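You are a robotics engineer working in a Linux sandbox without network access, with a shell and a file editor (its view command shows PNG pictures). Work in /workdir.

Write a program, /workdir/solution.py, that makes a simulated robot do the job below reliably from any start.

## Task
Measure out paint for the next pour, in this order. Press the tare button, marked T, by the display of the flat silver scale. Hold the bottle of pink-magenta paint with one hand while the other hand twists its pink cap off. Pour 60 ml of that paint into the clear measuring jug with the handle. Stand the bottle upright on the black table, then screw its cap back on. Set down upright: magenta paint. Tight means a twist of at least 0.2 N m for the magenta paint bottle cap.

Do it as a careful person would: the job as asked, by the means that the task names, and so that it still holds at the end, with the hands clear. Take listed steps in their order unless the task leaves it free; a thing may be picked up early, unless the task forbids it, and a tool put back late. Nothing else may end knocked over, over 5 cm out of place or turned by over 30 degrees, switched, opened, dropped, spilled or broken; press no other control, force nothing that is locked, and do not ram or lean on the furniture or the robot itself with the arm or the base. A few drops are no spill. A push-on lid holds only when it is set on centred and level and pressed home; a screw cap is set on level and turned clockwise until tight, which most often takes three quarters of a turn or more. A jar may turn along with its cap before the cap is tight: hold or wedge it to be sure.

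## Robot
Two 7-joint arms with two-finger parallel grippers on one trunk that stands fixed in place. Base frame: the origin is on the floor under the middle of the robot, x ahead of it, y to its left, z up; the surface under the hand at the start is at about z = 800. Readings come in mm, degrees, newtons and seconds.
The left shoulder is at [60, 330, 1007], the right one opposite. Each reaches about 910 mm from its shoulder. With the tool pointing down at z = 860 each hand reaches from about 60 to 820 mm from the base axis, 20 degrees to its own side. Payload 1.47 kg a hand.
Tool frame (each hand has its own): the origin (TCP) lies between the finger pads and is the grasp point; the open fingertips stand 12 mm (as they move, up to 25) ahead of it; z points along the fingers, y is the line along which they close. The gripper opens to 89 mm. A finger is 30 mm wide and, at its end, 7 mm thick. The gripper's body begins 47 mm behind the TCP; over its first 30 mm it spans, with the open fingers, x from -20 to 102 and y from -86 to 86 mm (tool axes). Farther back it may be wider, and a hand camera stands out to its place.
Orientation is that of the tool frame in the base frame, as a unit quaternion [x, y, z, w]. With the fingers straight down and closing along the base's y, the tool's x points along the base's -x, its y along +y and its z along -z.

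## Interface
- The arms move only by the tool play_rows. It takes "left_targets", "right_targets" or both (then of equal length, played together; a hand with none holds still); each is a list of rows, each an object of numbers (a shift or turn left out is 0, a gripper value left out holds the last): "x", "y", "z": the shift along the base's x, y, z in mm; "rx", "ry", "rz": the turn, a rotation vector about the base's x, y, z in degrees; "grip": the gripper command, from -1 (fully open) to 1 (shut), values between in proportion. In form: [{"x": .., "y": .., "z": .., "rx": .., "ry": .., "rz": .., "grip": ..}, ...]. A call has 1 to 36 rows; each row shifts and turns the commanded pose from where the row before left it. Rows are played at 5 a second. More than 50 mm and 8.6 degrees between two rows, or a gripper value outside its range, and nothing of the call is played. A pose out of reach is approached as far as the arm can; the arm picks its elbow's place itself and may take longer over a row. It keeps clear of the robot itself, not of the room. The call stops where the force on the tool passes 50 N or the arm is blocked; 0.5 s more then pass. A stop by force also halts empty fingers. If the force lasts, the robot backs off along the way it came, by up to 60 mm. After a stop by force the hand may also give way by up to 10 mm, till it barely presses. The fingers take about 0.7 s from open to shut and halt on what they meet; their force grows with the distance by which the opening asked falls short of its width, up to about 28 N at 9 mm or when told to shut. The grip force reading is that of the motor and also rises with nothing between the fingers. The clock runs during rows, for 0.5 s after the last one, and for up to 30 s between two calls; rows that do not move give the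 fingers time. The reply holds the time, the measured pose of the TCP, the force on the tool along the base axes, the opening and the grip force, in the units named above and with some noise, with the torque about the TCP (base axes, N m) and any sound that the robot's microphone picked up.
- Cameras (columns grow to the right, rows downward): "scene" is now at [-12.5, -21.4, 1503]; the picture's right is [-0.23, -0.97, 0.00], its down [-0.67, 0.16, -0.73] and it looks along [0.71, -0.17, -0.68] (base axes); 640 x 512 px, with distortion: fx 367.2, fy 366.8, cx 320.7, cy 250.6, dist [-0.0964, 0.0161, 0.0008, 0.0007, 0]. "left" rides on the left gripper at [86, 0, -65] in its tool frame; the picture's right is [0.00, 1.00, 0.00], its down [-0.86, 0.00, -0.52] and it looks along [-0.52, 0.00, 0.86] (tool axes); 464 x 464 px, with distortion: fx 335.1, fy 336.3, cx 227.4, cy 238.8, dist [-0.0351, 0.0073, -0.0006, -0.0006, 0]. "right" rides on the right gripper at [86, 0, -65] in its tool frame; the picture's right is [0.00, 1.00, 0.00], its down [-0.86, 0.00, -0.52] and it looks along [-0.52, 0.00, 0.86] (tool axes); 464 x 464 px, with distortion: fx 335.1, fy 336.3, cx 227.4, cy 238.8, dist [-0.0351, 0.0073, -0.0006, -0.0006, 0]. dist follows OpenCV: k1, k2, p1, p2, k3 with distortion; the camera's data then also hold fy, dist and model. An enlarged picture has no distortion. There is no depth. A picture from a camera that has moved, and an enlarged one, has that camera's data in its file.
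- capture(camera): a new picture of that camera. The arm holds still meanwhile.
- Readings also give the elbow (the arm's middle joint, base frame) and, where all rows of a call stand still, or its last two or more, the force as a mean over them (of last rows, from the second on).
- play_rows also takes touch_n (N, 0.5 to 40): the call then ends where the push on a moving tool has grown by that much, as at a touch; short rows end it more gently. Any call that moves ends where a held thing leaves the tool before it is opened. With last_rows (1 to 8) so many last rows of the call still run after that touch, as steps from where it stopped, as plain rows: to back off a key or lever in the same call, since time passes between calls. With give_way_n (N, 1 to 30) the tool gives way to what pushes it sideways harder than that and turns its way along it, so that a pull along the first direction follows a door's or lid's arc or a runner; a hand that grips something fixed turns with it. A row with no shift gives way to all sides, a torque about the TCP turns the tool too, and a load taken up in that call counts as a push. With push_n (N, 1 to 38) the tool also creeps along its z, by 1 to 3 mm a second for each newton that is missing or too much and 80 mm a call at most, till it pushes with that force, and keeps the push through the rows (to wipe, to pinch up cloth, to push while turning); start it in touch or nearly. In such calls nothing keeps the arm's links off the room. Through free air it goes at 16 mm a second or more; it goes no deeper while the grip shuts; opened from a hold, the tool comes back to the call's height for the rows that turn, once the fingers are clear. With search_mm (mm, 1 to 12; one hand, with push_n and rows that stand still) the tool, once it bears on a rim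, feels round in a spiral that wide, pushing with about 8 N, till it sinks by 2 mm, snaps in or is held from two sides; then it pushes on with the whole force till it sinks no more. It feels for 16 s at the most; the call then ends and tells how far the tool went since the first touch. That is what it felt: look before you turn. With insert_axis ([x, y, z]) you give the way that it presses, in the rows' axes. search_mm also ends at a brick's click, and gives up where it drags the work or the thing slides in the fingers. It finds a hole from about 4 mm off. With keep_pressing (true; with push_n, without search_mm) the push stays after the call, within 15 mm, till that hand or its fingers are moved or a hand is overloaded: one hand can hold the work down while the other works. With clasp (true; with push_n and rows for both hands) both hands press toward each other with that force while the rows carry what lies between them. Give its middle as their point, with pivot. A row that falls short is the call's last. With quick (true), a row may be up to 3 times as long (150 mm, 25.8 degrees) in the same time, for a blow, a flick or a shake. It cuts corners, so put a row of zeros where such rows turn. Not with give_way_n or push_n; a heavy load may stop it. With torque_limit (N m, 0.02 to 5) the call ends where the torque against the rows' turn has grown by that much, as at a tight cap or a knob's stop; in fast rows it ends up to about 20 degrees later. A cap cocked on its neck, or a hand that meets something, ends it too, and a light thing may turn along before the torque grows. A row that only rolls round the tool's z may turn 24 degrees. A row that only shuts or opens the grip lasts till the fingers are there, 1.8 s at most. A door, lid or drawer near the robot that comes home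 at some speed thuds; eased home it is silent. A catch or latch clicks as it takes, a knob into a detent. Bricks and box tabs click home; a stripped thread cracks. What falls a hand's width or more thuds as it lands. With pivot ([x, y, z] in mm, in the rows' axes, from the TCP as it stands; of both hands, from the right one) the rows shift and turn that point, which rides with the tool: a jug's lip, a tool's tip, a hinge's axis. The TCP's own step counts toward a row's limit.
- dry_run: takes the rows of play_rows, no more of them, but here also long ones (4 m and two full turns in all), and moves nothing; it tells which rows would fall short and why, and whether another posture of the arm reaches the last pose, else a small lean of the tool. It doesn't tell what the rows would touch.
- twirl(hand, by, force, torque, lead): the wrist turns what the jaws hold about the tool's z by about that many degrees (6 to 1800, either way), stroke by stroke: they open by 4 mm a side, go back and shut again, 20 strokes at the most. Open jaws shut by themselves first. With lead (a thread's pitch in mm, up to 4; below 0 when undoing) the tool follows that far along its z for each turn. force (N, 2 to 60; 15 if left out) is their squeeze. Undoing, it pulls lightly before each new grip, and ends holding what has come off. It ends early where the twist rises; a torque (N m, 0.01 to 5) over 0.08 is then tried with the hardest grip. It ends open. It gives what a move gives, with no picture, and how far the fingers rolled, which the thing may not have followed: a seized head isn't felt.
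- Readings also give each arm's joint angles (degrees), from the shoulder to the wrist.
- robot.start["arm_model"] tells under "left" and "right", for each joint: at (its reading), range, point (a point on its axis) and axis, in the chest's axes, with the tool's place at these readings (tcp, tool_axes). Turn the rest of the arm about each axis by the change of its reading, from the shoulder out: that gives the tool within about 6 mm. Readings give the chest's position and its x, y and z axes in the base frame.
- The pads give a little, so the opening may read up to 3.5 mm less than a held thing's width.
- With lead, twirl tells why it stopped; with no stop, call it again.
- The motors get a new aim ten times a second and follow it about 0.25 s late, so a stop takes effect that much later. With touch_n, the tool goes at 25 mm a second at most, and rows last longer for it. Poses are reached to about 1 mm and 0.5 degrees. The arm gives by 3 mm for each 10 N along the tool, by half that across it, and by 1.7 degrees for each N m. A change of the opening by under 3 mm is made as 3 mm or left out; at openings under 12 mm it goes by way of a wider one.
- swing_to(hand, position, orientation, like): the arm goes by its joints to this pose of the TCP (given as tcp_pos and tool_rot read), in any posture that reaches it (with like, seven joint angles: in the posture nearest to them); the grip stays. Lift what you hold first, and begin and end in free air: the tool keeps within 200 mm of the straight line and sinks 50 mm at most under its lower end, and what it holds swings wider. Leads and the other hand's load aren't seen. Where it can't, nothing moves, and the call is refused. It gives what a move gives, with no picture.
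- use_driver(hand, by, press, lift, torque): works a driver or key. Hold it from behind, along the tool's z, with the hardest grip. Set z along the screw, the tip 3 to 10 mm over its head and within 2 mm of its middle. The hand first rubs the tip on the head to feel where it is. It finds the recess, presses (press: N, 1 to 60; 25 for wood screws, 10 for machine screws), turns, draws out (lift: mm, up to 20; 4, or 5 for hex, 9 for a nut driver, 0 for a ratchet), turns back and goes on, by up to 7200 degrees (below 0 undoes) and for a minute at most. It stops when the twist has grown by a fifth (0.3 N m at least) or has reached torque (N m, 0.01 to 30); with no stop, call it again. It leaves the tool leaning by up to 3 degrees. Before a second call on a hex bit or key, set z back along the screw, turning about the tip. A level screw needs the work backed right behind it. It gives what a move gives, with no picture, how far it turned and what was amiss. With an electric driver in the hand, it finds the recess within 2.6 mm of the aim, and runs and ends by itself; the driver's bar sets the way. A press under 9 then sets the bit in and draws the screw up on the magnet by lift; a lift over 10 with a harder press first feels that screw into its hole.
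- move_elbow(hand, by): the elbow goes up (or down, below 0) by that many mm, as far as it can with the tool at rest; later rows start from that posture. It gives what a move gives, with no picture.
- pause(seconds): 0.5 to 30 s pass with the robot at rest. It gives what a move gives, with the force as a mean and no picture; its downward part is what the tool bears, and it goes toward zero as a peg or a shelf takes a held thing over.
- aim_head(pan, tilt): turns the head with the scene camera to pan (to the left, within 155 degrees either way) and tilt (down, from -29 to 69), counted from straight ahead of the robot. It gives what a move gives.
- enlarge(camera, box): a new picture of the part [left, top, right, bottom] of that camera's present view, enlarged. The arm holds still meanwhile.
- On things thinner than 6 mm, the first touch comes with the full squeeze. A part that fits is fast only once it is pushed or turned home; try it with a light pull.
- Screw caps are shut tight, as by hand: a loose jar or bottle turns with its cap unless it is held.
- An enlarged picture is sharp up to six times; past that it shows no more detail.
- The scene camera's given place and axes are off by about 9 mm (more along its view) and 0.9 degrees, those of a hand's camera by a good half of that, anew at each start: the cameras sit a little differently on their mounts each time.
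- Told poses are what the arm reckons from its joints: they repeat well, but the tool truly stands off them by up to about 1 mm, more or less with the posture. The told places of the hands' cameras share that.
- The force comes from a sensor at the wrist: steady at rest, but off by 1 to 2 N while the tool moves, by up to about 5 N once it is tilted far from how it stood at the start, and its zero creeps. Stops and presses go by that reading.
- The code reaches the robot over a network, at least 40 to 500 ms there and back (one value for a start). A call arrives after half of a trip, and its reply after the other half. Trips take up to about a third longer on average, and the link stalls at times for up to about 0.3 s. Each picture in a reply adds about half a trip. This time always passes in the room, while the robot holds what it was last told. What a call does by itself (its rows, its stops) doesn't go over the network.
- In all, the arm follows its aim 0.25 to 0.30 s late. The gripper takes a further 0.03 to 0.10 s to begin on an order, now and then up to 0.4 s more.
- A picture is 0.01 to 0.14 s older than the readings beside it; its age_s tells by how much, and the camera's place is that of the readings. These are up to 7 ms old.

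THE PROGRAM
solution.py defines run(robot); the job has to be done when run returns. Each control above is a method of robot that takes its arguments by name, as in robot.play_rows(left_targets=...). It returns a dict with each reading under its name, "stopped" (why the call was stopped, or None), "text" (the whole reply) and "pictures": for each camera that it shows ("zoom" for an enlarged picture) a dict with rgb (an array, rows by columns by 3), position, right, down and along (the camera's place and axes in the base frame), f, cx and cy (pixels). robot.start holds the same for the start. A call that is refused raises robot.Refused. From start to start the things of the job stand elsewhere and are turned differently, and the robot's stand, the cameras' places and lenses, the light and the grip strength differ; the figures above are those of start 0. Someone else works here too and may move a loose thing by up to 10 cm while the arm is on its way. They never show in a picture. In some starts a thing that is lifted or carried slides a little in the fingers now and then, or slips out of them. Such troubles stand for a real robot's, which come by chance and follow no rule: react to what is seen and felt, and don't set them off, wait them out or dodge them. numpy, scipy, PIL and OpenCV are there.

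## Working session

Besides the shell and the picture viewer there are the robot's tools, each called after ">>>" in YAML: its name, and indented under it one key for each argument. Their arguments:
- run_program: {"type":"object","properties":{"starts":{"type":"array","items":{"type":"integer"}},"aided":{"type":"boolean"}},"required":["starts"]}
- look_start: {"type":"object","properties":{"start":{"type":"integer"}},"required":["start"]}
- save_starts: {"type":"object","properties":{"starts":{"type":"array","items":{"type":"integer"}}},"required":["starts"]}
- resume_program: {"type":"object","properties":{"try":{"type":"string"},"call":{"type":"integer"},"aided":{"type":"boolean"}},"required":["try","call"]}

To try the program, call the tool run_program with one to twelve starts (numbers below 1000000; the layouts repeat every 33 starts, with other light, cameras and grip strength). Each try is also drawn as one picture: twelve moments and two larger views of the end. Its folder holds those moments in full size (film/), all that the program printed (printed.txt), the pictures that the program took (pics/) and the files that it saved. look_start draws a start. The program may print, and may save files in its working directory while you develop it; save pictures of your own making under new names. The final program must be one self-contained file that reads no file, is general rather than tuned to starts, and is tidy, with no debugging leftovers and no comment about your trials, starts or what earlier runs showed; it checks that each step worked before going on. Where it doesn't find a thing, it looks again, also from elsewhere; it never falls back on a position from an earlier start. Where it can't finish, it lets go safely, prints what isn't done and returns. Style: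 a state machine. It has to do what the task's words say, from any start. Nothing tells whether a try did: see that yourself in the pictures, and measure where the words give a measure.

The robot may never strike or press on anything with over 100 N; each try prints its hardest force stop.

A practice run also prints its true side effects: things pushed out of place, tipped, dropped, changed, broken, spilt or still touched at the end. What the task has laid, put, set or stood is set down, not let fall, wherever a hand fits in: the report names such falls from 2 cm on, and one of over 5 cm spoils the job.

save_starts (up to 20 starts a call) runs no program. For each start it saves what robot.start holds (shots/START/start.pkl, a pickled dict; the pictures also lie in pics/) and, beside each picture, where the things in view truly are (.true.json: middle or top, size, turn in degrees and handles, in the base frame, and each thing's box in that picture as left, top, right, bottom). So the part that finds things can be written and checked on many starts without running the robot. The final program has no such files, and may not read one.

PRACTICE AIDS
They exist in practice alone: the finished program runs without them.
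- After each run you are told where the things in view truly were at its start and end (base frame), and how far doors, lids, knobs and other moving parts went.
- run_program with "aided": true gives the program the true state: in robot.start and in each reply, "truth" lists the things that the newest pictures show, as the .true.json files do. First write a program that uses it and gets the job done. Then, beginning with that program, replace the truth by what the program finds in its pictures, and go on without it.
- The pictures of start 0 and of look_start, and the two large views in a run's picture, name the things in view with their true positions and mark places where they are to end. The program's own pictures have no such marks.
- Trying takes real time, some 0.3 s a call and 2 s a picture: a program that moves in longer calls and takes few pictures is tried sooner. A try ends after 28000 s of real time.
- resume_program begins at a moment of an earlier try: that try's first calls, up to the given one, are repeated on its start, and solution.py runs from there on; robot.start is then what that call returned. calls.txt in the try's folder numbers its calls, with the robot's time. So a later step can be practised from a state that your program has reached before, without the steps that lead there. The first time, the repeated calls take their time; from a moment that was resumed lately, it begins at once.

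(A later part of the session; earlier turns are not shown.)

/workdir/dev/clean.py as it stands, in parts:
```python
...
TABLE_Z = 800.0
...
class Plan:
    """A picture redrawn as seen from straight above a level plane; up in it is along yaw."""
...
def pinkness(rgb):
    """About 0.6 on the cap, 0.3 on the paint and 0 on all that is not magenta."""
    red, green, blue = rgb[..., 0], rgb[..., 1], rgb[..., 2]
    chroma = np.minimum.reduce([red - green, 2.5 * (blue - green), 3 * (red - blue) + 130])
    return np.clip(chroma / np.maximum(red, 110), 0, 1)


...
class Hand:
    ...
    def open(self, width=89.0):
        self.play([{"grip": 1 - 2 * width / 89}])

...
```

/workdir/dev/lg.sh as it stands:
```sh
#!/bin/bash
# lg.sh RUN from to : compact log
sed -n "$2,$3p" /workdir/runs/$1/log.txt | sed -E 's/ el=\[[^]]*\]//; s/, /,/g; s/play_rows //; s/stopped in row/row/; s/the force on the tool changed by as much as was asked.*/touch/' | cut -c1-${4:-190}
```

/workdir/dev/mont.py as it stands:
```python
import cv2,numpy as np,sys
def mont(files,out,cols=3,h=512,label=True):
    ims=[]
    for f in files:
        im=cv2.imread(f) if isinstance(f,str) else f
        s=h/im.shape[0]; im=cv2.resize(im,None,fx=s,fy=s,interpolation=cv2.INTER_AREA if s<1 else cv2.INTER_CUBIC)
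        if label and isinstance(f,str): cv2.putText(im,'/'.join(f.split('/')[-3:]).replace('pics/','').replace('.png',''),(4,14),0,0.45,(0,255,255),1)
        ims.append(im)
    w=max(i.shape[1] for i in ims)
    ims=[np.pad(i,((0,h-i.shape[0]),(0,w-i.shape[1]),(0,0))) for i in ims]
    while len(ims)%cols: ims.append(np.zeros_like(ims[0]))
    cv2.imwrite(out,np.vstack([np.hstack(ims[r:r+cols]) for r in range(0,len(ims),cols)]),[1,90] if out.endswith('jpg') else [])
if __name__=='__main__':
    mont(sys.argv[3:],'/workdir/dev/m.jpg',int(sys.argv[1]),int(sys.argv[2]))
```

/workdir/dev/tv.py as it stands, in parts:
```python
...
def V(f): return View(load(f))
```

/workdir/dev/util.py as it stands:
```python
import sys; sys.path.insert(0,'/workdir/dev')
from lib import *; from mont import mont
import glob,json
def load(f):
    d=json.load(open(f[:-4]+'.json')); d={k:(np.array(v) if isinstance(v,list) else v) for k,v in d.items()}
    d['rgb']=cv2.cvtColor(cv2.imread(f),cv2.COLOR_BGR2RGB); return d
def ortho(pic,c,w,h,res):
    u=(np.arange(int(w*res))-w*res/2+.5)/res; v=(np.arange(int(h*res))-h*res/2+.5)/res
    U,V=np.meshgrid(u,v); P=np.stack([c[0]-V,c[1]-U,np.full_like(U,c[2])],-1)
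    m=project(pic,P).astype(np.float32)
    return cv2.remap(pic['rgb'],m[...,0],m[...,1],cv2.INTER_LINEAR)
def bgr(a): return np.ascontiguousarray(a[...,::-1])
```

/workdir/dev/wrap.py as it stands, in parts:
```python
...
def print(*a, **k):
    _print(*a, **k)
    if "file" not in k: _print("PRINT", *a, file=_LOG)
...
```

```bash
cd /workdir; cat src/d_job.py
```

```text
# ---------------------------------------------------------------- the job

class Job:
    """The state machine. Each state does one step, checks it and gives the next state's name."""

    STEPS = ("press the tare button", "twist the cap off", "pour the paint",
             "stand the bottle on the table", "screw the cap back on")
    MOST_VISITS = 6

    def __init__(self, robot):
        self.link = Link(robot)
        self.left, self.right = Hand(self.link, "left"), Hand(self.link, "right")
        self.done = set()
        self.head = None                # pan and tilt at which the scale was found
        self.scene = None               # the scene camera's view at that aim
        self.seen_button = None         # the button's place as that camera has it
        self.button = None              # its true place
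        self.scale_yaw = 0.0
        self.jug = None                 # the middle of the jug's rim
        self.bottle = None              # where the cap on the bottle was last seen
        self.bench = None               # the spot where both hands work on the bottle
        self.neck = None                # the bottle's axis there, as the left arm has it
        self.cap = None                 # where the loose cap was last seen
        self.cap_edge = None            # the tight cap's lower edge in the right hand's picture
        self.presses = 0

    def run(self):
        state, visits = "prepare", {}
        while state != "finished":
            visits[state] = visits.get(state, 0) + 1
            try:
                if visits[state] > self.MOST_VISITS:
                    raise Setback("it was tried too often")
                state = getattr(self, state)()
            except (Setback, self.link.robot.Refused) as trouble:
                print(f"{state.replace('_', ' ')}: {trouble}")
                state = getattr(trouble, "state", None)
                if state is None:
                    self.let_go()
                    break
        missing = [step for step in self.STEPS if step not in self.done]
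        print("Not done: " + "; ".join(missing) if missing else "The job is done.")

    # ------------------------------------------------------------ shared moves and looks

    def park(self, hand):
        position, yaw, posture = PARKED[hand.name]
        if hand.position[2] < FREE_Z - 5:
            hand.go_to_height(FREE_Z)
        hand.swing(position, from_above(yaw), posture)

    def survey(self, find):
        """Turns the head from aim to aim until find makes something of its picture."""
        for aim in HEAD_AIMS:
            self.link.call("aim_head", pan=aim[0], tilt=aim[1])
            found = find(self.link.look("scene"))
            if found is not None:
                return found, aim
        return None, None

    def watch_scale(self):
        self.link.call("aim_head", pan=self.head[0], tilt=self.head[1])

    def weigh(self):
        """The grams on the display as the scene camera sees them, or None."""
        box = self.scene.box_round(self.seen_button + 35 * heading(self.scale_yaw + 90), 75)
        return read_display(self.link.enlarge("scene", box), self.seen_button, self.scale_yaw)

    def weigh_at_rest(self):
        readings = []
        for _ in range(10):
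            self.link.call("pause", seconds=1.5)
            readings.append(self.weigh())
            if readings[-3:] == readings[-1:] * 3:
                break
        return readings[-1]

    def look_for_jug(self):
        plate = self.seen_button + 86 * heading(self.scale_yaw) + 55 * heading(self.scale_yaw + 90)
        view = self.link.enlarge("scene", self.scene.box_round(plate + (0, 0, 70), 170))
        rim = find_jug(view, plate, 70)
        return None if rim is None else rim + self.button - self.seen_button

    def side_pose(self, back=0.0):
        """The right hand's pose round the bottle at the bench, or so far behind it."""
        return at_height(self.bench, BODY_GRIP_Z) - (2 + back) * heading(SIDE_YAW), from_side(SIDE_YAW)

    def grasp_from_above(self, hand, top, width, find, opening=89.0):
        """Takes the round thing whose top is at the given place; tells whether the hand holds it."""
        hand.open(opening)
        hand.move_exactly(top + (0, 0, 45))
        if not hand.feel_towards(top + (0, 0, TOP_GRIP), 3) and find(hand.look()):
            hand.shut()
            if hand.holds(width):
                return True
            hand.open(opening)
        hand.go_to_height(top[2] + 72)
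        return False

    def set_down(self, hand, z, opening=89.0):
        """Lowers what the hand holds until the table bears it, at about height z, and opens."""
        hand.feel_towards(at_height(hand.position, z - 20), 3)
        hand.open(opening)

    def carry_to_bench(self, hand, width, goal):
        """Carries the bottle, held at its top, low over the table to the goal and stands it there."""
        start = hand.position
        z, route = start[2] + 12, [goal]
        if level_distance(start, goal) > 40:
            lane = np.clip(start[1], self.button[1] + 190, goal[1] - 70)
            route = [(start[0], lane), (goal[0], lane), goal]
        hand.go_to_height(z, step=6)
        for point in route:
            if hand.holds(width):
                hand.move(at_height(point, z), step=20)
        arrived = hand.holds(width)
        if arrived:
            hand.move_exactly(at_height(goal, z))
            hand.feel_towards(at_height(goal, start[2] - 20), 3)
            arrived = hand.holds(width)
        hand.open()
        hand.go_to_height(CAP_TOP_Z + 72)
        return arrived

    def let_go(self):
        """Sets down whatever is held and takes the hands away."""
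        for release in (self.release_cap, self.release_bottle):
            try:
                release()
            except (Setback, self.link.robot.Refused) as trouble:
                print(f"letting go: {trouble}")

    def release_cap(self):
        if self.left.holds(2 * CAP_R) and self.left.position[2] > CAP_TOP_Z + 30:
            self.lay_cap_down()
        self.left.open(60)
        self.left.go_to_height(max(FREE_Z, self.left.position[2]))

    def release_bottle(self):
        if self.right.holds(BOTTLE_D) and self.right.position[2] > BODY_GRIP_Z + 30:
            self.stand_bottle()
        self.right.open()
        if abs(self.right.axes[2, 2]) < 0.5 and self.right.position[2] < FREE_Z - 5:
            self.right.move(self.side_pose(back=60)[0] * (1, 1, 0) + (0, 0, self.right.position[2]), step=15)
        self.right.go_to_height(max(FREE_Z, self.right.position[2]))

    # ------------------------------------------------------------ states: the scale

    def prepare(self):
        self.park(self.left)
        self.park(self.right)
        return "find_scale"

    def find_scale(self):
        def legible_scale(view):
            for guess, yaw in scale_candidates(view):
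                close = self.link.enlarge("scene", view.box_round(guess + 35 * heading(yaw + 90), 75))
                button = find_button(close, guess, 20)
                if button is not None and read_display(close, button, yaw) is not None:
                    return view, button, yaw
            return None

        found, self.head = self.survey(legible_scale)
        if found is None:
            raise Setback("the scale isn't in sight", "prepare")
        self.scene, self.seen_button, self.scale_yaw = found
        return "tare"

    def tare(self):
        hand = self.right
        hand.move(at_height(self.seen_button, FREE_Z))
        self.button = hand.locate(lambda view, guess, _: find_button(view, guess, 60), self.seen_button,
                                  (-90, -45, 0), height=JUG_RIM_Z + 60 - BUTTON_Z)
        if self.button is None:
            raise Setback("the hand's camera doesn't find the button", "prepare")
        self.bench = self.button + (-26, 510, CAP_TOP_Z - BUTTON_Z)

        # The hand leans away from the jug and presses with the edge of its shut fingertips.
        axes = from_above(self.scale_yaw + 4, lean=12)
        on_button = self.button - axes @ (11, 0, 25)
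        clear = on_button - 200 * axes[:, 2]
        hand.shut()
        hand.move(clear, axes)
        hand.move(on_button - 15 * axes[:, 2], axes, step=25)
        hand.move(on_button - (0, 0, 8), step=1.5, touch_n=min(8 + 9 * self.presses, 40))
        self.presses += 1
        hand.move(on_button - 15 * axes[:, 2])
        hand.move(clear)
        hand.open()
        self.park(hand)

        grams = self.weigh_at_rest()
        if grams is None:
            view = hand.look()
            button = find_button(view, self.button, 30)
            if button is not None:
                box = view.box_round(button + 35 * heading(self.scale_yaw + 90), 75)
                grams = read_display(self.link.enlarge("right", box), button, self.scale_yaw)
        if grams != 0:
            raise Setback(f"the display reads {grams}", "find_scale")
        self.done.add("press the tare button")
        self.jug = self.look_for_jug()
        return "find_bottle"

    # ------------------------------------------------------------ states: opening the bottle

    def find_bottle(self):
        self.bottle, _ = self.survey(lambda view: find_pink_disc(view, (450, -50, CAP_TOP_Z), 400))
        if self.bottle is None:
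            self.park(self.left)
            self.park(self.right)
            raise Setback("the bottle isn't in sight", "find_bottle")
        return "fetch_bottle"

    def fetch_bottle(self):
        """Brings the bottle by its cap to the bench, which centres it along the side grasp's way."""
        hand = self.right
        hand.move(at_height(self.bottle, FREE_Z))
        top = hand.locate(find_pink_disc, self.bottle, (SIDE_YAW - 180, SIDE_YAW - 135, SIDE_YAW - 90))
        if top is None:
            self.park(hand)
            raise Setback("the bottle isn't where it was seen", "find_bottle")
        self.bottle = top
        if not self.grasp_from_above(hand, top, 2 * CAP_R, lambda view: near(find_pink_disc, view, top, 15)):
            raise Setback("the cap wasn't between the fingers", "fetch_bottle")
        if not self.carry_to_bench(hand, 2 * CAP_R, self.bench):
            self.bottle = at_height(hand.position, CAP_TOP_Z)
            raise Setback("the bottle slipped from the fingers", "fetch_bottle")
        return "hold_bottle"

    def hold_bottle(self):
        hand = self.right
        behind, axes = self.side_pose(back=50)
        hand.go_to_height(FREE_Z)
        hand.swing(at_height(behind, FREE_Z), axes, SIDE_POSTURE)
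        hand.move(at_height(behind, CAP_TOP_Z + 55), axes)
        if near(find_pink_disc, hand.look(), self.bench, 22) and not hand.feel_towards(behind, 5):
            if self.close_on_bottle():
                return "uncap"
        self.release_bottle()
        self.park(hand)
        raise Setback("the bottle isn't at its place", "find_bottle")

    def close_on_bottle(self):
        position, axes = self.side_pose()
        if self.right.feel_towards(position, 3):
            return False
        self.right.move_exactly(position, axes)
        self.right.shut()
        return self.right.holds(BOTTLE_D)

    def uncap(self):
        hand = self.left
        if self.cap_edge is None:
            self.cap_edge = cap_lower_edge(self.right.look())
        hand.move(at_height(self.bench, FREE_Z))
        self.neck = hand.locate(find_pink_disc, self.bench, (SIDE_YAW - 90, SIDE_YAW - 45, SIDE_YAW))
        if self.neck is None or level_distance(self.neck, self.bench) > 8:
            self.park(hand)
            self.release_bottle()
            self.park(self.right)
            raise Setback("the bottle isn't in the middle of the grip", "find_bottle")
        if not self.grasp_from_above(hand, self.neck, 2 * CAP_R, lambda view: True, opening=60):
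            raise Setback("the cap wasn't between the fingers", "uncap")
        self.unscrew("uncap")
        self.done.add("twist the cap off")
        return "lay_cap_down"

    def unscrew(self, on_failure):
        hand = self.left
        for _ in range(3):
            why, _ = hand.twirl(-720, 1.5)
            if "come off" in why:
                hand.feel_towards(hand.position + (0, 0, 25), 6)
                if hand.position[2] > CAP_TOP_Z + TOP_GRIP + 20 or not hand.holds(2 * CAP_R):
                    return
            hand.open(60)
            hand.move_exactly(self.neck + (0, 0, TOP_GRIP))
        hand.go_to_height(CAP_TOP_Z + 72)
        raise Setback("the cap doesn't come off", on_failure)

    def lay_cap_down(self):
        hand = self.left
        self.cap = at_height(self.bench + (-40, 170, 0), TABLE_Z + CAP_H)
        for goal in (at_height(self.cap, hand.position[2]), self.cap + (0, 0, TOP_GRIP + 25)):
            if hand.holds(2 * CAP_R):
                hand.move(goal, step=25)
        if hand.holds(2 * CAP_R):
            self.set_down(hand, self.cap[2] + TOP_GRIP, opening=60)
        else:
            print("lay cap down: the cap slipped from the fingers")
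            hand.open(60)
        hand.go_to_height(FREE_Z)
        return "pick_cap_up" if "stand the bottle on the table" in self.done else "pour"

    # ------------------------------------------------------------ states: pouring

    def tip(self, tilt):
        """Rolls the bottle to this tilt. From 45 degrees on its lip is over the middle of the jug."""
        axes = from_side(POUR_YAW, tilt)
        short = np.interp(tilt, (0, 45), (110, 5)) * heading(POUR_YAW - 90) + 6 * heading(POUR_YAW)
        self.right.move(at_height(self.jug - short - axes @ LIP, POUR_Z), axes, step=25, turn_step=6)
        if not self.right.holds(BOTTLE_D):
            raise Setback("the bottle slipped from the fingers")

    def pour(self):
        hand = self.right
        self.watch_scale()
        if self.jug is None:
            self.jug = self.button + (86, 55, JUG_RIM_Z - BUTTON_Z)
        hand.go_to_height(POUR_Z, step=20)
        self.tip(0)
        self.jug = self.look_for_jug()
        if self.jug is None:
            raise Setback("the jug isn't on the scale")
        self.tip(25)
        self.tip(45)
        tilt, surplus = 50.0, FLOW_SURPLUS_G
        grams = self.weigh_at_rest()
        for _ in range(4):
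            if grams is None or grams >= TARGET_G - 2 or tilt >= MOST_TILT:
                break
            tilt, last = self.run_paint(grams, TARGET_G + surplus, tilt)
            self.tip(tilt - 15)
            grams = self.weigh_at_rest()
            tilt -= 2
        for tilt in (45, 25, 0):
            self.tip(tilt)
        print(f"The scale shows {grams} g of paint.")
        if grams is not None and abs(grams - TARGET_G) <= 5:
            self.done.add("pour the paint")
        return "stand_bottle"

    def run_paint(self, before, goal, tilt):
        """Steers the flow by the tilt, ever slower, until the display is about to reach the goal."""
        times, weights = [], []
        for _ in range(120):
            self.tip(tilt)
            grams = self.weigh()
            if grams is None:
                break
            times.append(self.link.readings["t"])
            weights.append(grams)
            missing = goal - grams
            if grams <= before or len(weights) < 2:
                step = np.clip((TARGET_G - before) / 30, 0.4, 2.0)
            else:
                back = min(len(times), 3 if missing < 20 else 2)
                rate = max(0.0, (grams - weights[-back]) / (times[-1] - times[-back]))
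                if missing <= rate * (STOP_LAG_S + (times[-1] - times[-2]) / 2):
                    break
                step = np.clip(np.sqrt(np.clip(missing / 6, 0.7, 5)) - np.sqrt(rate), -2, 1.5)
            if tilt >= MOST_TILT and weights[-6:] == [grams] * 6:
                break
            tilt = min(tilt + float(step), MOST_TILT)
        return tilt, weights[-1] if weights else before

    def stand_bottle(self):
        hand = self.right
        position, axes = self.side_pose()
        hand.move(hand.position, from_side(POUR_YAW))
        hand.move(at_height(position, POUR_Z), axes, step=25)
        hand.go_to_height(BODY_GRIP_Z + 55, step=20)
        self.set_down(hand, BODY_GRIP_Z)
        behind, _ = self.side_pose(back=60)
        hand.move(at_height(behind, hand.position[2]), step=15)
        hand.move(behind, axes)
        self.bottle = self.neck
        return "centre_bottle"

    # ------------------------------------------------------------ states: closing the bottle

    def centre_bottle(self):
        """Puts the neck back on the axis where the cap came off, as the bottle may have slid."""
        hand = self.left
        hand.move(at_height(self.bottle, FREE_Z))
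        paint = hand.locate(find_paint, at_height(self.bottle, PAINT_Z),
                            (SIDE_YAW, SIDE_YAW - 45, SIDE_YAW - 90), height=CAP_TOP_Z + 72 - PAINT_Z)
        if paint is None:
            print("centre bottle: the paint isn't seen from above")
        else:
            self.bottle = at_height(paint, CAP_TOP_Z)
        hand.face(SIDE_YAW - 90)
        if not self.grasp_from_above(hand, self.bottle - (0, 0, 3), NECK_D, lambda view: True):
            raise Setback("the neck wasn't between the fingers", "centre_bottle")
        if not self.carry_to_bench(hand, NECK_D, self.neck):
            self.bottle = at_height(hand.position, CAP_TOP_Z)
            raise Setback("the bottle slipped from the fingers", "centre_bottle")
        self.bottle = self.neck
        if not self.close_on_bottle():
            self.right.open()
            self.right.move(*self.side_pose(back=60), step=15)
            raise Setback("the bottle isn't at its place", "centre_bottle")
        self.done.add("stand the bottle on the table")
        return "pick_cap_up"

    def pick_cap_up(self):
        hand = self.left
        hand.move(at_height(self.cap, max(hand.position[2], CAP_TOP_Z + 72)))
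        top = hand.locate(find_pink_disc, self.cap, (SIDE_YAW - 90, SIDE_YAW - 45, SIDE_YAW))
        if top is None:
            self.park(hand)
            top, _ = self.survey(lambda view: find_pink_disc(view, self.cap, 350))
            if top is None:
                raise Setback("the cap isn't in sight", "pick_cap_up")
            self.cap = top
            raise Setback("the cap isn't where it was laid", "pick_cap_up")
        self.cap = top
        if not self.grasp_from_above(hand, top + (0, 0, 2), 2 * CAP_R,
                                     lambda view: near(find_pink_disc, view, top, 15), opening=60):
            raise Setback("the cap wasn't between the fingers", "pick_cap_up")
        return "screw_cap_on"

    def cap_in_hand(self):
        """The cap's place in the left tool's frame, or None."""
        hand = self.left
        top = find_pink_disc(hand.look(), hand.position - (0, 0, TOP_GRIP + 2), 25)
        return None if top is None else (top - hand.position) @ hand.axes

    def screw_cap_on(self):
        hand = self.left
        seat = self.cap_in_hand()
        above = self.neck + (0, 0, TOP_GRIP + CAP_H + 20)
        for goal in (at_height(hand.position, above[2]), above):
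            if hand.holds(2 * CAP_R):
                hand.move(goal, step=25)
        if not hand.holds(2 * CAP_R):
            hand.open(60)
            raise Setback("the cap slipped from the fingers", "pick_cap_up")
        hand.move_exactly(above, from_above(SIDE_YAW))
        now = self.cap_in_hand()
        if seat is not None and (now is None or np.linalg.norm(now - seat) > 1.2):
            raise Setback("the cap slid in the fingers", "lay_cap_down")
        hand.move(self.neck + (0, 0, TOP_GRIP), step=1.5, touch_n=4)
        hand.twirl(1080, TIGHT_NM)
        return "check_cap"

    def check_cap(self):
        """Takes the cap afresh at its full depth and tightens it; it has to sit as low and level as before."""
        hand = self.left
        hand.open(58)
        hand.move_exactly(self.neck + (0, 0, TOP_GRIP))
        hand.shut()
        if not hand.holds(2 * CAP_R):
            hand.open(60)
            hand.go_to_height(CAP_TOP_Z + 72)
            raise Setback("the cap isn't on the neck", "pick_cap_up")
        why, rolled = hand.twirl(360, TIGHT_NM)
        if "torque" not in why or rolled > 90:
            raise Setback("the cap still turns", "check_cap")
        hand.open(58)
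        hand.go_to_height(CAP_TOP_Z + 72)
        rise = self.cap_edge - cap_lower_edge(self.right.look())
        print("rise", rise)
        self.done.add("screw the cap back on")
        return "withdraw"

    def withdraw(self):
        self.park(self.left)
        self.release_bottle()
        if not near(find_pink_disc, self.link.look("scene"), self.bench, 50):
            print("withdraw: the capped bottle isn't seen at its place")
        return "finished"


def run(robot):
    Job(robot).run()
```

```bash
cd /workdir; ls runs/015_start0/pics | head -40; python3 dev/mont.py 4 400 runs/015_start0/pics/117_right.png $(ls runs/015_start0/pics/*_right.png | tail -7); cat dev/tv.py; cat dev/x1.py; dev/lg.sh 014_start0 95 150 200
```

```text
117_right.json
117_right.png
124_right.json
124_right.png
126_right.json
126_right.png
128_right.json
128_right.png
130_right.json
130_right.png
133_right.json
133_right.png
135_right.json
135_right.png
137_right.json
137_right.png
146_right.json
146_right.png
149_right.json
149_right.png
151_right.json
151_right.png
152_scene.json
152_scene.png
import sys; sys.path.insert(0,'/workdir/dev')
from util import load,glob,json,bgr
import time
exec(open('/workdir/src/a_head.py').read()+open('/workdir/src/b_vision.py').read())
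np.set_printoptions(precision=1,suppress=True,linewidth=200)
def V(f): return View(load(f))
def run(robot):
    j=Job(robot); h=j.right
    h.look()
    def rep():
        t=[t for t in j.link.readings['truth'] if t['name']=='magenta paint bottle']
        if t: print(j.link.readings['t'],h.position,(np.array(t[0]['centre'])-h.position)@h.axes,t[0]['tilt'],h.reading('gripper_width'),h.reading('grasp_force'))
    rep()
    for z in (870,900,940,990,1040):
        h.go_to_height(z,step=20); rep()
    h.look()
    for y in (-50,-130,-210,-290,-370,-445):
        h.move((372,y,1040),from_side(95),step=25); rep(); h.look()
    for k in range(6):
        j.link.call('pause',seconds=2); rep()
    for t in (15,30,45):
        h.move((372,-445,1060),from_side(95,t),step=25); rep(); h.look()
    j.link.look('scene')
76 t=114.2 locate>face>_logged L p=[368.4,23.4,1009.3] w=88.8 F=[0.2,0.2,-0.2] q=[36,-8,8,118,1,70,-81]
77 t=114.2 locate>look>look>_logged capture [tle [369.0,24.0,868.0] tilt 0] [cap [369.0,24.0,931.0] tilt 0]
      find_pink_disc -> [370.8  18.4 938. ]
78 t=115.8 locate>face>_logged L p=[368.6,23.5,1009.2] w=88.8 F=[-0.1,-0.1,-0.3] q=[33,-8,11,119,2,69,-37]
79 t=115.8 locate>look>look>_logged capture [tle [369.0,24.0,868.0] tilt 0] [cap [369.0,24.0,931.0] tilt 0]
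      find_pink_disc -> [374.   22.6 938. ]
   LOCATE -> [367.9  23.5 938. ]
80 t=117.2 uncap>grasp_from_above>open>_logged L p=[368.5,23.5,1009.3] w=60.0 F=[-0.1,0.0,-0.3] q=[33,-8,11,119,2,69,-37]
81 t=118.3 grasp_from_above>move_exactly>move>_logged L p=[368.1,23.4,982.4] w=60.0 F=[0.3,0.2,0.0] q=[33,-7,11,122,2,65,-37]
82 t=119.2 grasp_from_above>move_exactly>move>_logged L p=[368.1,23.5,984.0] w=60.0 F=[0.2,0.0,-0.3] q=[33,-7,11,122,2,65,-37]
83 t=120.2 grasp_from_above>move_exactly>move>_logged L p=[368.2,23.6,983.0] w=60.0 F=[0.1,0.1,-0.2] q=[33,-7,11,122,2,65,-37]
84 t=123.3 grasp_from_above>feel_towards>move>_logged L p=[367.8,23.0,949.4] w=60.0 F=[0.4,-0.1,0.0] q=[33,-6,12,126,2,60,-37]
85 t=123.3 uncap>grasp_from_above>look>look>_logged capture [tle [369.0,24.0,868.0] tilt 0] [cap [369.0,24.0,931.0] tilt 0]
86 t=125.4 uncap>grasp_from_above>shut>_logged L p=[368.8,23.4,950.2] w=37.5 F=[2.4,1.1,1.4] q=[33,-6,12,126,1,60,-36]
87 t=148.5 uncap>unscrew>twirl>_logged twirl L p=[368.0,24.2,959.1] w=37.5 F=[0.3,0.1,-0.2] q=[21,-7,23,125,3,61,152] STOP it has come off its thread and is still held | fingers rolled: -370.0
88 t=151.0 unscrew>feel_towards>move>_logged L p=[368.4,24.2,984.2] w=37.5 F=[0.0,0.2,0.0] q=[20,-8,23,122,4,65,152]
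89 t=153.3 lay_cap_down>move>_logged L p=[328.1,194.6,983.9] w=37.5 F=[0.1,0.1,-0.1] q=[16,-35,9,145,6,70,131]
90 t=155.2 lay_cap_down>move>_logged L p=[329.0,194.3,851.2] w=37.5 F=[-0.2,0.2,-0.3] q=[16,-23,12,160,7,42,132]
91 t=157.6 set_down>feel_towards>move>_logged L p=[329.2,193.8,833.0] w=37.5 F=[0.1,0.0,0.4] q=[16,-20,12,161,7,38,132] STOP row 9 (left hand): touch
92 t=158.9 lay_cap_down>set_down>open>_logged L p=[329.2,193.8,833.0] w=59.5 F=[0.0,-0.1,-0.1] q=[16,-20,12,161,7,38,132]
93 t=161.6 lay_cap_down>go_to_height>move>_logged L p=[329.3,194.0,1119.9] w=59.5 F=[0.4,-0.3,-0.3] q=[14,-34,8,122,5,91,131]
94 t=162.8 pour>watch_scale>_logged aim_head
95 t=165.5 pour>go_to_height>move>_logged R p=[368.7,22.1,1040.7] w=51.5 F=[1.3,0.3,-3.0] q=[16,-4,2,142,96,84,-139]
96 t=170.0 pour>tip>move>_logged R p=[372.7,-444.6,1039.9] w=51.5 F=[1.5,0.9,-3.2] q=[-23,25,-32,107,50,138,-154]
97 t=170.0 pour>look_for_jug>enlarge>_logged enlarge [tle [372.0,-446.0,1002.0] tilt 12] [cap [329.0,194.0,807.0] tilt 0]
      find_jug -> [ 486.2 -426.5  963. ]
98 t=172.7 pour>tip>move>_logged R p=[400.6,-443.8,1040.3] w=51.5 F=[1.3,0.6,-3.1] q=[-20,28,-34,103,55,139,-127]
99 t=174.4 pour>tip>move>_logged R p=[427.6,-441.3,1039.9] w=51.5 F=[1.4,0.6,-3.0] q=[-18,31,-35,99,59,139,-104]
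100 t=176.6 pour>weigh_at_rest>_logged pause
101 t=176.6 pour>weigh_at_rest>weigh>enlarge>_logged enlarge [tle [401.0,-444.0,1014.0] tilt 47] [cap [329.0,194.0,807.0] tilt 0]
      read_display -> 0
102 t=179.0 pour>weigh_at_rest>_logged pause
103 t=179.0 pour>weigh_at_rest>weigh>enlarge>_logged enlarge [tle [401.0,-444.0,1014.0] tilt 47] [cap [329.0,194.0,807.0] tilt 0]
      read_display -> 0
104 t=181.4 pour>weigh_at_rest>_logged pause
105 t=181.4 pour>weigh_at_rest>weigh>enlarge>_logged enlarge [tle [401.0,-444.0,1014.0] tilt 47] [cap [329.0,194.0,807.0] tilt 0]
      read_display -> 0
106 t=182.6 run_paint>tip>move>_logged R p=[424.4,-440.9,1039.6] w=51.5 F=[1.7,0.4,-3.3] q=[-18,31,-36,99,59,140,-100]
107 t=182.6 pour>run_paint>weigh>enlarge>_logged enlarge [tle [396.0,-444.0,1016.0] tilt 51] [cap [329.0,194.0,807.0] tilt 0]
      read_display -> 0
108 t=183.8 run_paint>tip>move>_logged R p=[422.8,-441.4,1039.8] w=51.5 F=[1.3,0.3,-2.8] q=[-17,31,-38,100,59,140,-98]
109 t=183.8 pour>run_paint>weigh>enlarge>_logged enlarge [tle [393.0,-445.0,1017.0] tilt 54] [cap [329.0,194.0,807.0] tilt 0]
      read_display -> 0
110 t=184.9 run_paint>tip>move>_logged R p=[421.6,-442.2,1040.8] w=51.5 F=[1.6,0.5,-3.0] q=[-17,32,-38,99,59,141,-97]
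111 t=184.9 pour>run_paint>weigh>enlarge>_logged enlarge [tle [391.0,-445.0,1019.0] tilt 55] [cap [329.0,194.0,807.0] tilt 0]
      read_display -> 0
112 t=186.1 run_paint>tip>move>_logged R p=[420.3,-441.4,1039.5] w=51.5 F=[1.7,0.4,-3.0] q=[-16,31,-38,100,59,141,-94]
113 t=186.1 pour>run_paint>weigh>enlarge>_logged enlarge [tle [389.0,-444.0,1019.0] tilt 57] [cap [329.0,194.0,807.0] tilt 0]
      read_display -> 0
114 t=187.3 run_paint>tip>move>_logged R p=[419.9,-441.3,1040.5] w=51.5 F=[1.6,0.4,-3.1] q=[-16,31,-38,100,58,141,-93]
115 t=187.3 pour>run_paint>weigh>enlarge>_logged enlarge [tle [388.0,-445.0,1021.0] tilt 59] [cap [329.0,194.0,807.0] tilt 0]
      read_display -> 0
116 t=188.4 run_paint>tip>move>_logged R p=[418.1,-441.8,1039.7] w=51.5 F=[1.6,0.8,-2.8] q=[-16,31,-39,100,58,141,-91]
117 t=188.4 pour>run_paint>weigh>enlarge>_logged enlarge [tle [386.0,-445.0,1021.0] tilt 61] [cap [329.0,194.0,807.0] tilt 0]
      read_display -> 0
118 t=189.6 run_paint>tip>move>_logged R p=[418.3,-442.0,1040.0] w=51.5 F=[1.5,0.5,-3.0] q=[-16,32,-39,100,58,141,-89]
```

View /workdir/dev/m.jpg

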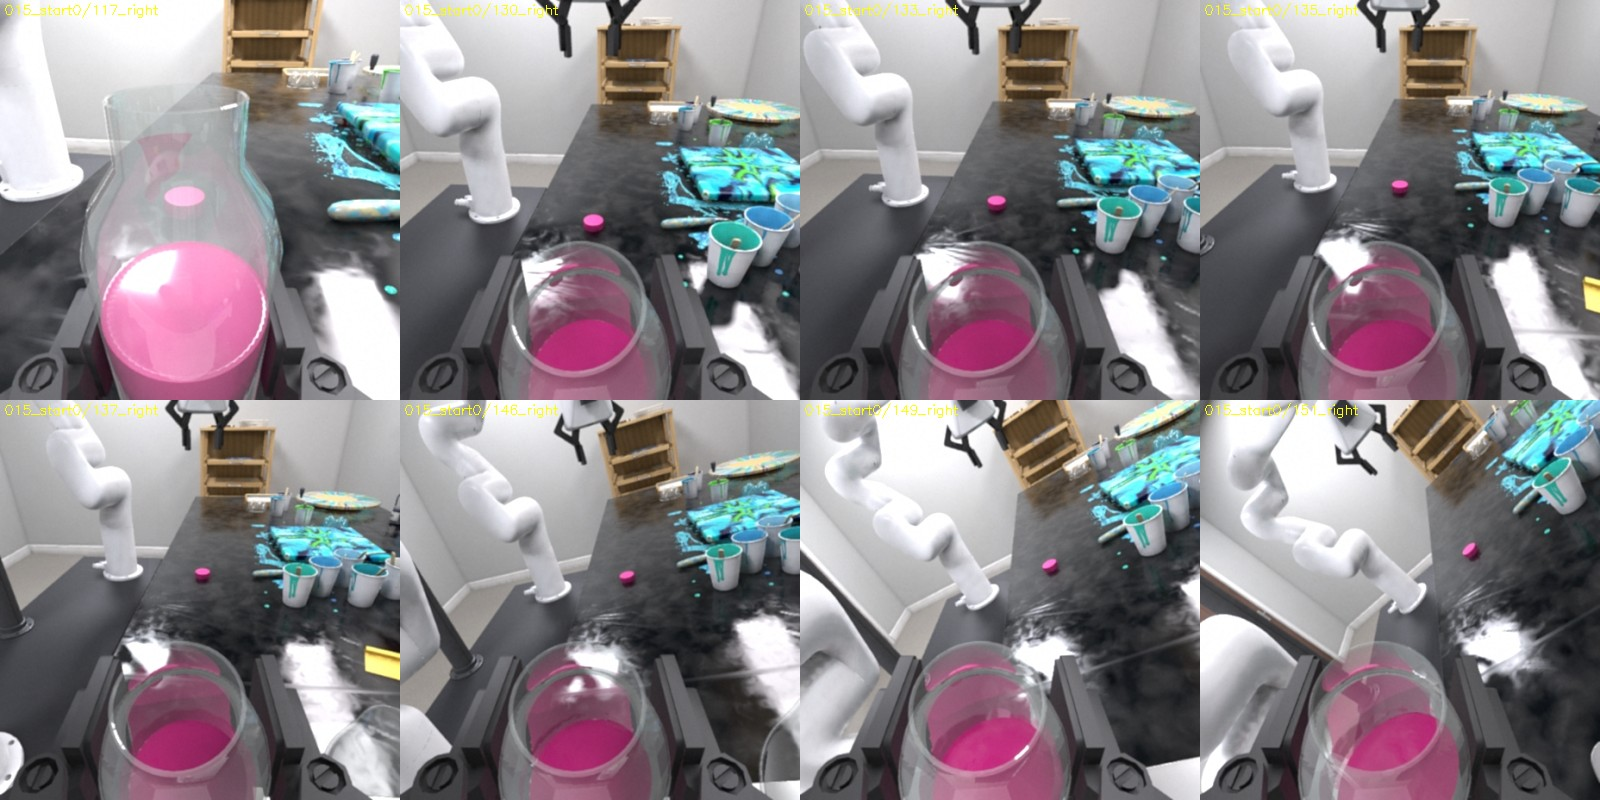

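```bash
cd /workdir; dev/lg.sh 014_start0 225 290 200; ls runs/014_start0/pics/*left.png | tr '\n' ' '; ls runs/009_start0/pics/*.png | tr '\n' ' '
```

```text
170 t=240.0 set_down>feel_towards>move>_logged R p=[368.5,23.6,908.4] w=51.5 F=[1.4,0.5,-1.0] q=[17,18,1,140,98,86,-158] STOP row 4 (right hand): touch
171 t=241.3 stand_bottle>set_down>open>_logged R p=[368.6,23.6,908.4] w=88.8 F=[1.6,0.5,-0.7] q=[17,18,1,140,98,86,-158]
172 t=242.9 stand_bottle>move>_logged R p=[379.6,-37.2,908.8] w=88.8 F=[1.6,0.7,-0.8] q=[12,18,-4,141,88,92,-158]
173 t=244.1 stand_bottle>move>_logged R p=[380.8,-37.0,858.2] w=88.8 F=[1.4,0.6,-1.0] q=[11,28,-3,137,89,92,-165]
174 t=246.6 centre_bottle>move>_logged L p=[367.6,23.6,1120.1] w=59.5 F=[-0.1,0.1,-0.3] q=[16,-9,26,100,4,87,152]
175 t=248.1 locate>move>_logged L p=[367.7,24.2,1009.1] w=59.5 F=[0.2,0.1,-0.2] q=[16,-9,27,119,4,69,151]
176 t=251.3 locate>face>_logged L p=[368.0,24.1,1009.7] w=59.5 F=[0.0,0.0,-0.1] q=[29,-8,15,119,2,70,-38]
177 t=251.3 locate>look>look>_logged capture [tle [364.0,45.0,867.0] tilt 0] [cap [329.0,194.0,807.0] tilt 0]
      find_pink_disc -> [340.6 154.4 855. ]
178 t=253.9 locate>move>_logged L p=[341.1,153.3,1010.1] w=59.5 F=[0.1,-0.1,-0.4] q=[27,-28,4,136,2,72,-50]
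179 t=253.9 locate>look>look>_logged capture [tle [364.0,45.0,867.0] tilt 0] [cap [329.0,194.0,807.0] tilt 0]
      find_pink_disc -> [337.1 169.5 855. ]
180 t=255.5 locate>face>_logged L p=[341.0,153.1,1010.4] w=59.5 F=[-0.1,-0.1,0.0] q=[36,-29,-3,136,-2,72,-91]
181 t=255.5 locate>look>look>_logged capture [tle [364.0,45.0,867.0] tilt 0] [cap [329.0,194.0,807.0] tilt 0]
      find_pink_disc -> [322.  169.1 855. ]
182 t=257.1 locate>face>_logged L p=[341.0,153.1,1010.3] w=59.5 F=[0.1,-0.2,-0.1] q=[45,-29,-11,136,-5,72,-132]
183 t=257.1 locate>look>look>_logged capture [tle [364.0,45.0,867.0] tilt 0] [cap [329.0,194.0,807.0] tilt 0]
      find_pink_disc -> [310.  179.8 855. ]
184 t=258.5 locate>move>_logged L p=[309.9,180.2,1009.8] w=59.5 F=[-0.2,-0.2,-0.4] q=[44,-38,-10,142,-6,75,-132]
185 t=260.4 locate>face>_logged L p=[310.1,180.1,1009.4] w=59.5 F=[-0.2,0.2,0.1] q=[23,-38,6,142,4,75,-53]
186 t=260.4 locate>look>look>_logged capture [tle [364.0,45.0,867.0] tilt 0] [cap [329.0,194.0,807.0] tilt 0]
      find_pink_disc -> [332.6 172.5 855. ]
187 t=261.9 locate>face>_logged L p=[310.0,179.9,1009.7] w=59.5 F=[-0.1,0.0,0.0] q=[34,-37,-2,142,-1,75,-93]
188 t=261.9 locate>look>look>_logged capture [tle [364.0,45.0,867.0] tilt 0] [cap [329.0,194.0,807.0] tilt 0]
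      find_pink_disc -> [316.9 173.2 855. ]
189 t=263.5 locate>face>_logged L p=[310.0,179.9,1009.7] w=59.5 F=[0.0,0.0,-0.5] q=[44,-38,-11,142,-7,75,-132]
190 t=263.5 locate>look>look>_logged capture [tle [364.0,45.0,867.0] tilt 0] [cap [329.0,194.0,807.0] tilt 0]
      find_pink_disc -> [305.6 183.9 855. ]
   LOCATE -> [324.9 191.9 855. ]
191 t=265.1 centre_bottle>grasp_from_above>open>_logged L p=[310.0,179.9,1009.7] w=88.5 F=[-0.1,-0.1,-0.3] q=[44,-38,-11,142,-7,75,-132]
192 t=266.2 grasp_from_above>move_exactly>move>_logged L p=[324.2,192.2,979.8] w=88.8 F=[-0.1,0.2,-0.1] q=[43,-36,-14,146,-8,70,-134]
193 t=267.1 grasp_from_above>move_exactly>move>_logged L p=[325.4,192.1,980.1] w=88.5 F=[-0.1,0.0,-0.2] q=[43,-36,-14,146,-8,70,-134]
194 t=268.0 grasp_from_above>move_exactly>move>_logged L p=[325.3,192.1,980.1] w=88.5 F=[-0.1,0.0,-0.2] q=[43,-36,-14,146,-8,70,-134]
195 t=271.1 grasp_from_above>feel_towards>move>_logged L p=[325.1,192.1,946.5] w=88.5 F=[-0.1,0.1,-0.2] q=[43,-34,-14,150,-9,64,-134]
196 t=271.1 centre_bottle>grasp_from_above>look>look>_logged capture [tle [364.0,45.0,867.0] tilt 0] [cap [329.0,194.0,807.0] tilt 0]
197 t=272.9 centre_bottle>grasp_from_above>shut>_logged L p=[325.2,192.0,946.8] w=0.0 F=[-0.1,0.0,-0.2] q=[43,-34,-14,150,-9,64,-134]
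198 t=274.4 centre_bottle>grasp_from_above>open>_logged L p=[325.2,191.9,946.7] w=88.8 F=[0.3,0.0,-0.1] q=[43,-34,-14,150,-9,64,-134]
199 t=275.7 grasp_from_above>go_to_height>move>_logged L p=[324.7,191.9,1007.3] w=88.8 F=[0.0,0.1,-0.3] q=[44,-37,-13,142,-8,74,-134]
PRINT centre bottle: the neck wasn't between the fingers
200 t=277.8 centre_bottle>move>_logged L p=[324.8,192.6,1118.9] w=88.8 F=[-0.3,-0.3,0.0] q=[44,-34,-11,122,-6,92,-135]
201 t=279.1 locate>move>_logged L p=[324.8,191.5,1010.5] w=88.8 F=[-0.3,0.3,0.2] q=[44,-36,-13,141,-8,75,-134]
202 t=281.3 locate>face>_logged L p=[325.4,192.1,1009.8] w=88.8 F=[0.1,0.0,-0.1] q=[23,-36,4,141,2,74,-55]
203 t=281.3 locate>look>look>_logged capture [tle [364.0,45.0,867.0] tilt 0] [cap [329.0,194.0,807.0] tilt 0]
      find_pink_disc -> [335.3 174.1 855. ]
204 t=282.8 locate>face>_logged L p=[325.4,192.0,1009.8] w=88.8 F=[0.0,-0.1,-0.1] q=[34,-36,-5,141,-3,74,-95]
205 t=282.8 locate>look>look>_logged capture [tle [364.0,45.0,867.0] tilt 0] [cap [329.0,194.0,807.0] tilt 0]
      find_pink_disc -> [318.9 174.2 855. ]
206 t=284.4 locate>face>_logged L p=[325.3,192.0,1009.9] w=88.8 F=[0.0,0.1,-0.3] q=[44,-37,-13,141,-8,75,-134]
207 t=284.4 locate>look>look>_logged capture [tle [364.0,45.0,867.0] tilt 0] [cap [329.0,194.0,807.0] tilt 0]
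      find_pink_disc -> [307.2 185.4 855. ]
   LOCATE -> [326.8 193.9 855. ]
208 t=285.5 centre_bottle>grasp_from_above>open>_logged L p=[325.2,192.0,1009.8] w=88.8 F=[-0.1,0.0,-0.2] q=[44,-37,-13,141,-8,75,-134]
209 t=286.8 grasp_from_above>move_exactly>move>_logged L p=[326.8,194.0,980.3] w=88.8 F=[-0.2,-0.1,-0.3] q=[44,-36,-14,146,-9,70,-134]
210 t=289.9 grasp_from_above>feel_towards>move>_logged L p=[326.8,193.2,945.4] w=88.8 F=[0.0,0.1,0.1] q=[44,-34,-15,150,-9,63,-134]
211 t=289.9 centre_bottle>grasp_from_above>look>look>_logged capture [tle [364.0,45.0,867.0] tilt 0] [cap [329.0,194.0,807.0] tilt 0]
212 t=291.7 centre_bottle>grasp_from_above>shut>_logged L p=[326.8,193.1,945.7] w=0.0 F=[0.0,0.1,-0.1] q=[44,-34,-15,150,-9,63,-134]
213 t=293.2 centre_bottle>grasp_from_above>open>_logged L p=[326.8,193.1,945.7] w=88.8 F=[0.1,0.0,-0.2] q=[44,-34,-15,150,-9,63,-134]
214 t=294.6 grasp_from_above>go_to_height>move>_logged L p=[326.8,193.5,1006.7] w=88.8 F=[0.2,0.1,0.0] q=[44,-36,-13,142,-8,74,-134]
PRINT centre bottle: the neck wasn't between the fingers
215 t=295.9 centre_bottle>move>_logged L p=[326.1,193.3,1120.0] w=88.8 F=[0.2,-0.1,-0.4] q=[45,-34,-12,122,-6,92,-135]
216 t=297.1 locate>move>_logged L p=[327.2,193.8,1010.3] w=88.8 F=[0.0,0.0,0.0] q=[44,-36,-13,141,-8,75,-134]
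217 t=299.1 locate>face>_logged L p=[327.4,194.1,1010.2] w=88.8 F=[-0.1,0.1,-0.2] q=[23,-35,3,141,2,74,-55]
218 t=299.1 locate>look>look>_logged capture [tle [364.0,45.0,867.0] tilt 0] [cap [329.0,194.0,807.0] tilt 0]
      find_pink_disc -> [335.2 174.2 855. ]
219 t=300.8 locate>face>_logged L p=[327.2,193.8,1010.2] w=88.8 F=[0.0,0.1,-0.2] q=[34,-36,-5,141,-3,74,-95]
220 t=300.8 locate>look>look>_logged capture [tle [364.0,45.0,867.0] tilt 0] [cap [329.0,194.0,807.0] tilt 0]
runs/014_start0/pics/000_left.png runs/014_start0/pics/093_left.png runs/014_start0/pics/095_left.png runs/014_start0/pics/097_left.png runs/014_start0/pics/104_left.png runs/014_start0/pics/206_left.png runs/014_start0/pics/208_left.png runs/014_start0/pics/210_left.png runs/014_start0/pics/212_left.png runs/014_start0/pics/215_left.png runs/014_start0/pics/217_left.png runs/014_start0/pics/219_left.png runs/014_start0/pics/226_left.png runs/014_start0/pics/234_left.png runs/014_start0/pics/236_left.png runs/014_start0/pics/238_left.png runs/014_start0/pics/242_left.png runs/014_start0/pics/250_left.png runs/014_start0/pics/252_left.png runs/014_start0/pics/254_left.png runs/014_start0/pics/258_left.png runs/014_start0/pics/266_left.png runs/014_start0/pics/268_left.png runs/014_start0/pics/270_left.png runs/014_start0/pics/274_left.png runs/014_start0/pics/282_left.png runs/014_start0/pics/284_left.png runs/014_start0/pics/286_left.png runs/014_start0/pics/290_left.png runs/014_start0/pics/298_left.png runs/014_start0/pics/300_left.png runs/014_start0/pics/302_left.png runs/014_start0/pics/309_left.png runs/009_start0/pics/181_scene.png runs/009_start0/pics/182_scene.png runs/009_start0/pics/183_zoom.png runs/009_start0/pics/185_zoom.png runs/009_start0/pics/187_zoom.png runs/009_start0/pics/189_zoom.png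 runs/009_start0/pics/195_right.png runs/009_start0/pics/196_zoom.png runs/009_start0/pics/202_right.png runs/009_start0/pics/206_right.png runs/009_start0/pics/207_zoom.png runs/009_start0/pics/208_scene.png runs/009_start0/pics/209_zoom.png runs/009_start0/pics/210_right.png runs/009_start0/pics/211_scene.png runs/009_start0/pics/212_zoom.png runs/009_start0/pics/215_right.png runs/009_start0/pics/216_zoom.png 
```

```bash
cd /workdir; python3 dev/mont.py 4 400 runs/014_start0/pics/{206,208,095,104}_left.png runs/009_start0/pics/{195,202,206,210}_right.png
```

```text
(no output)
```

View /workdir/dev/m.jpg

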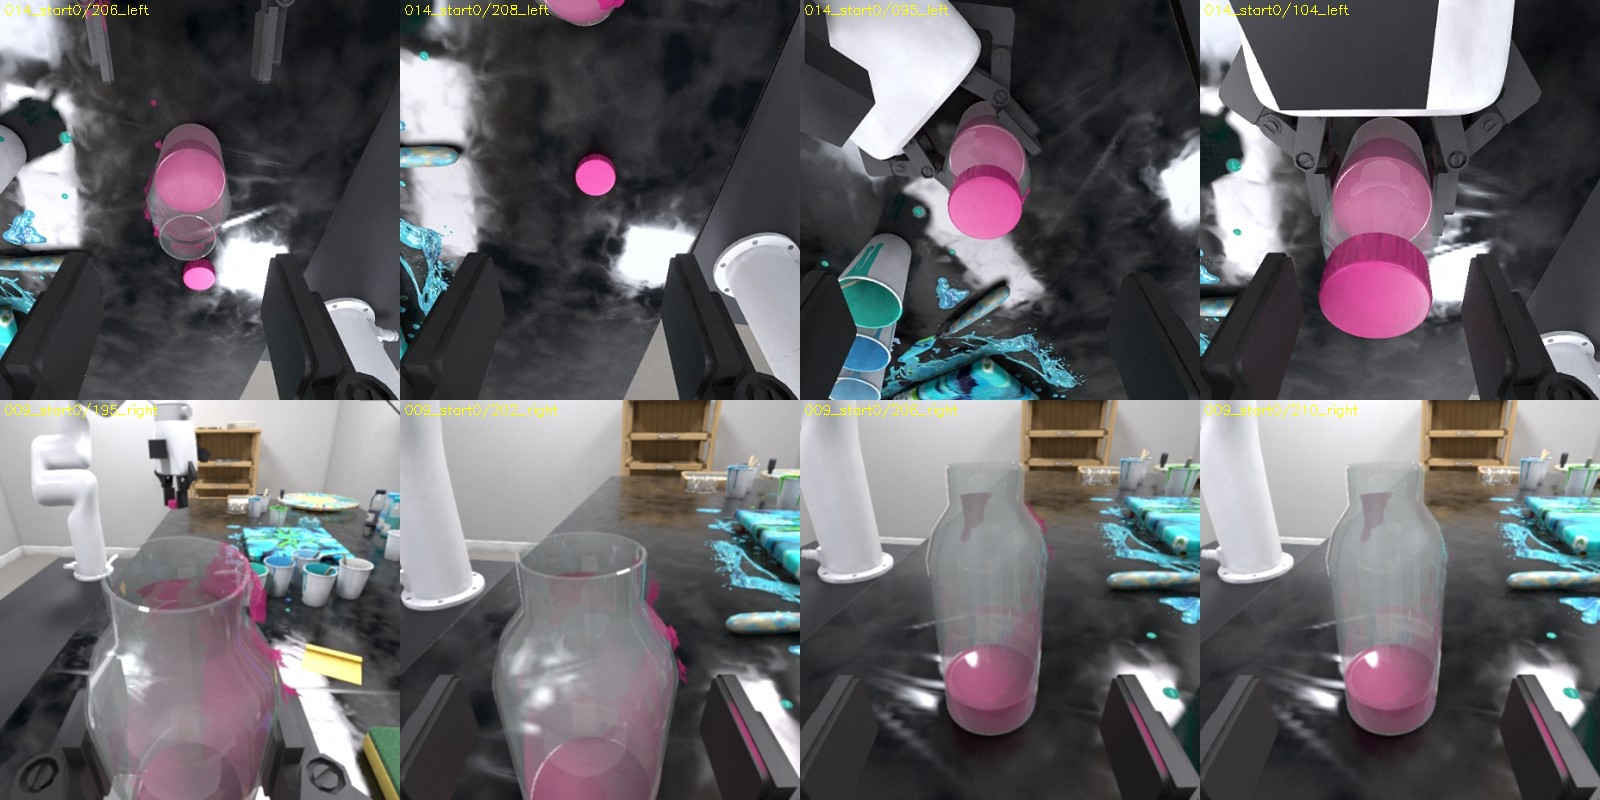

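```bash
cd /workdir; cat > dev/t6.py <<'E'
from tv import *
v=V('/workdir/runs/009_start0/pics/206_right.png')
print(v.origin,v.axes)
p=pinkness(v.rgb)
for r in range(330,420,4): print(r,v.rgb[r,220].astype(int),round(float(p[r,220]),2))
pl=Plan(v,(372,20,TABLE_Z+2),120,160,4,100)
cv2.imwrite('/workdir/dev/m.jpg',np.hstack([pl.rgb[...,::-1],np.dstack([pinkness(pl.rgb)*500]*3)]).clip(0,255).astype(np.uint8))
E
cd dev; python3 t6.py; cd ..; python3 - <<'E'
import json,glob
for f in sorted(glob.glob('/workdir/shots/*/pics/*scene.true.json'))[:2]:
    d=json.load(open(f))
    for t in (d if isinstance(d,list) else d.get('things',d)):
        if 'magenta' in str(t): print(t)
E
```

```text
[390.  -99.5 944.3] [[ 1.   0.2 -0. ]
 [ 0.1 -0.5 -0.9]
 [-0.1  0.8 -0.5]]
330 [163  87 121] 0.47
334 [164  87 122] 0.47
338 [162  84 121] 0.48
342 [162  86 121] 0.47
346 [161  86 120] 0.47
350 [155  87 117] 0.44
354 [144  84 111] 0.42
358 [138  77 106] 0.44
362 [106  55  80] 0.46
366 [105  55  77] 0.45
370 [102  61  80] 0.37
374 [101  63  80] 0.35
378 [99 65 80] 0.31
382 [98 65 79] 0.3
386 [94 73 82] 0.19
390 [10  7  9] 0.03
394 [16  9 13] 0.06
398 [24 15 20] 0.08
402 [29 19 25] 0.09
406 [32 22 28] 0.09
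410 [33 25 30] 0.07
414 [32 26 30] 0.05
418 [36 31 35] 0.05
{'name': 'magenta paint bottle', 'centre': [563.0, -130.0, 867.0], 'size': [56.0, 56.0, 135.0], 'yaw': 144.0, 'tilt': 0, 'foot_top_z': [800.0, 935.0], 'box': [299, 265, 324, 309]}
{'name': 'magenta paint bottle cap', 'centre': [563.0, -130.0, 931.0], 'size': [38.0, 38.0, 15.0], 'yaw': 144.0, 'tilt': 0, 'foot_top_z': [923.0, 938.0], 'box': [302, 255, 320, 271]}
{'name': 'magenta paint bottle', 'centre': [305.0, 21.0, 867.0], 'size': [56.0, 56.0, 135.0], 'yaw': 167.0, 'tilt': 0, 'foot_top_z': [800.0, 935.0], 'box': [264, 255, 295, 297]}
{'name': 'magenta paint bottle cap', 'centre': [305.0, 21.0, 931.0], 'size': [38.0, 38.0, 15.0], 'yaw': 167.0, 'tilt': 0, 'foot_top_z': [923.0, 938.0], 'box': [265, 247, 286, 268]}
```

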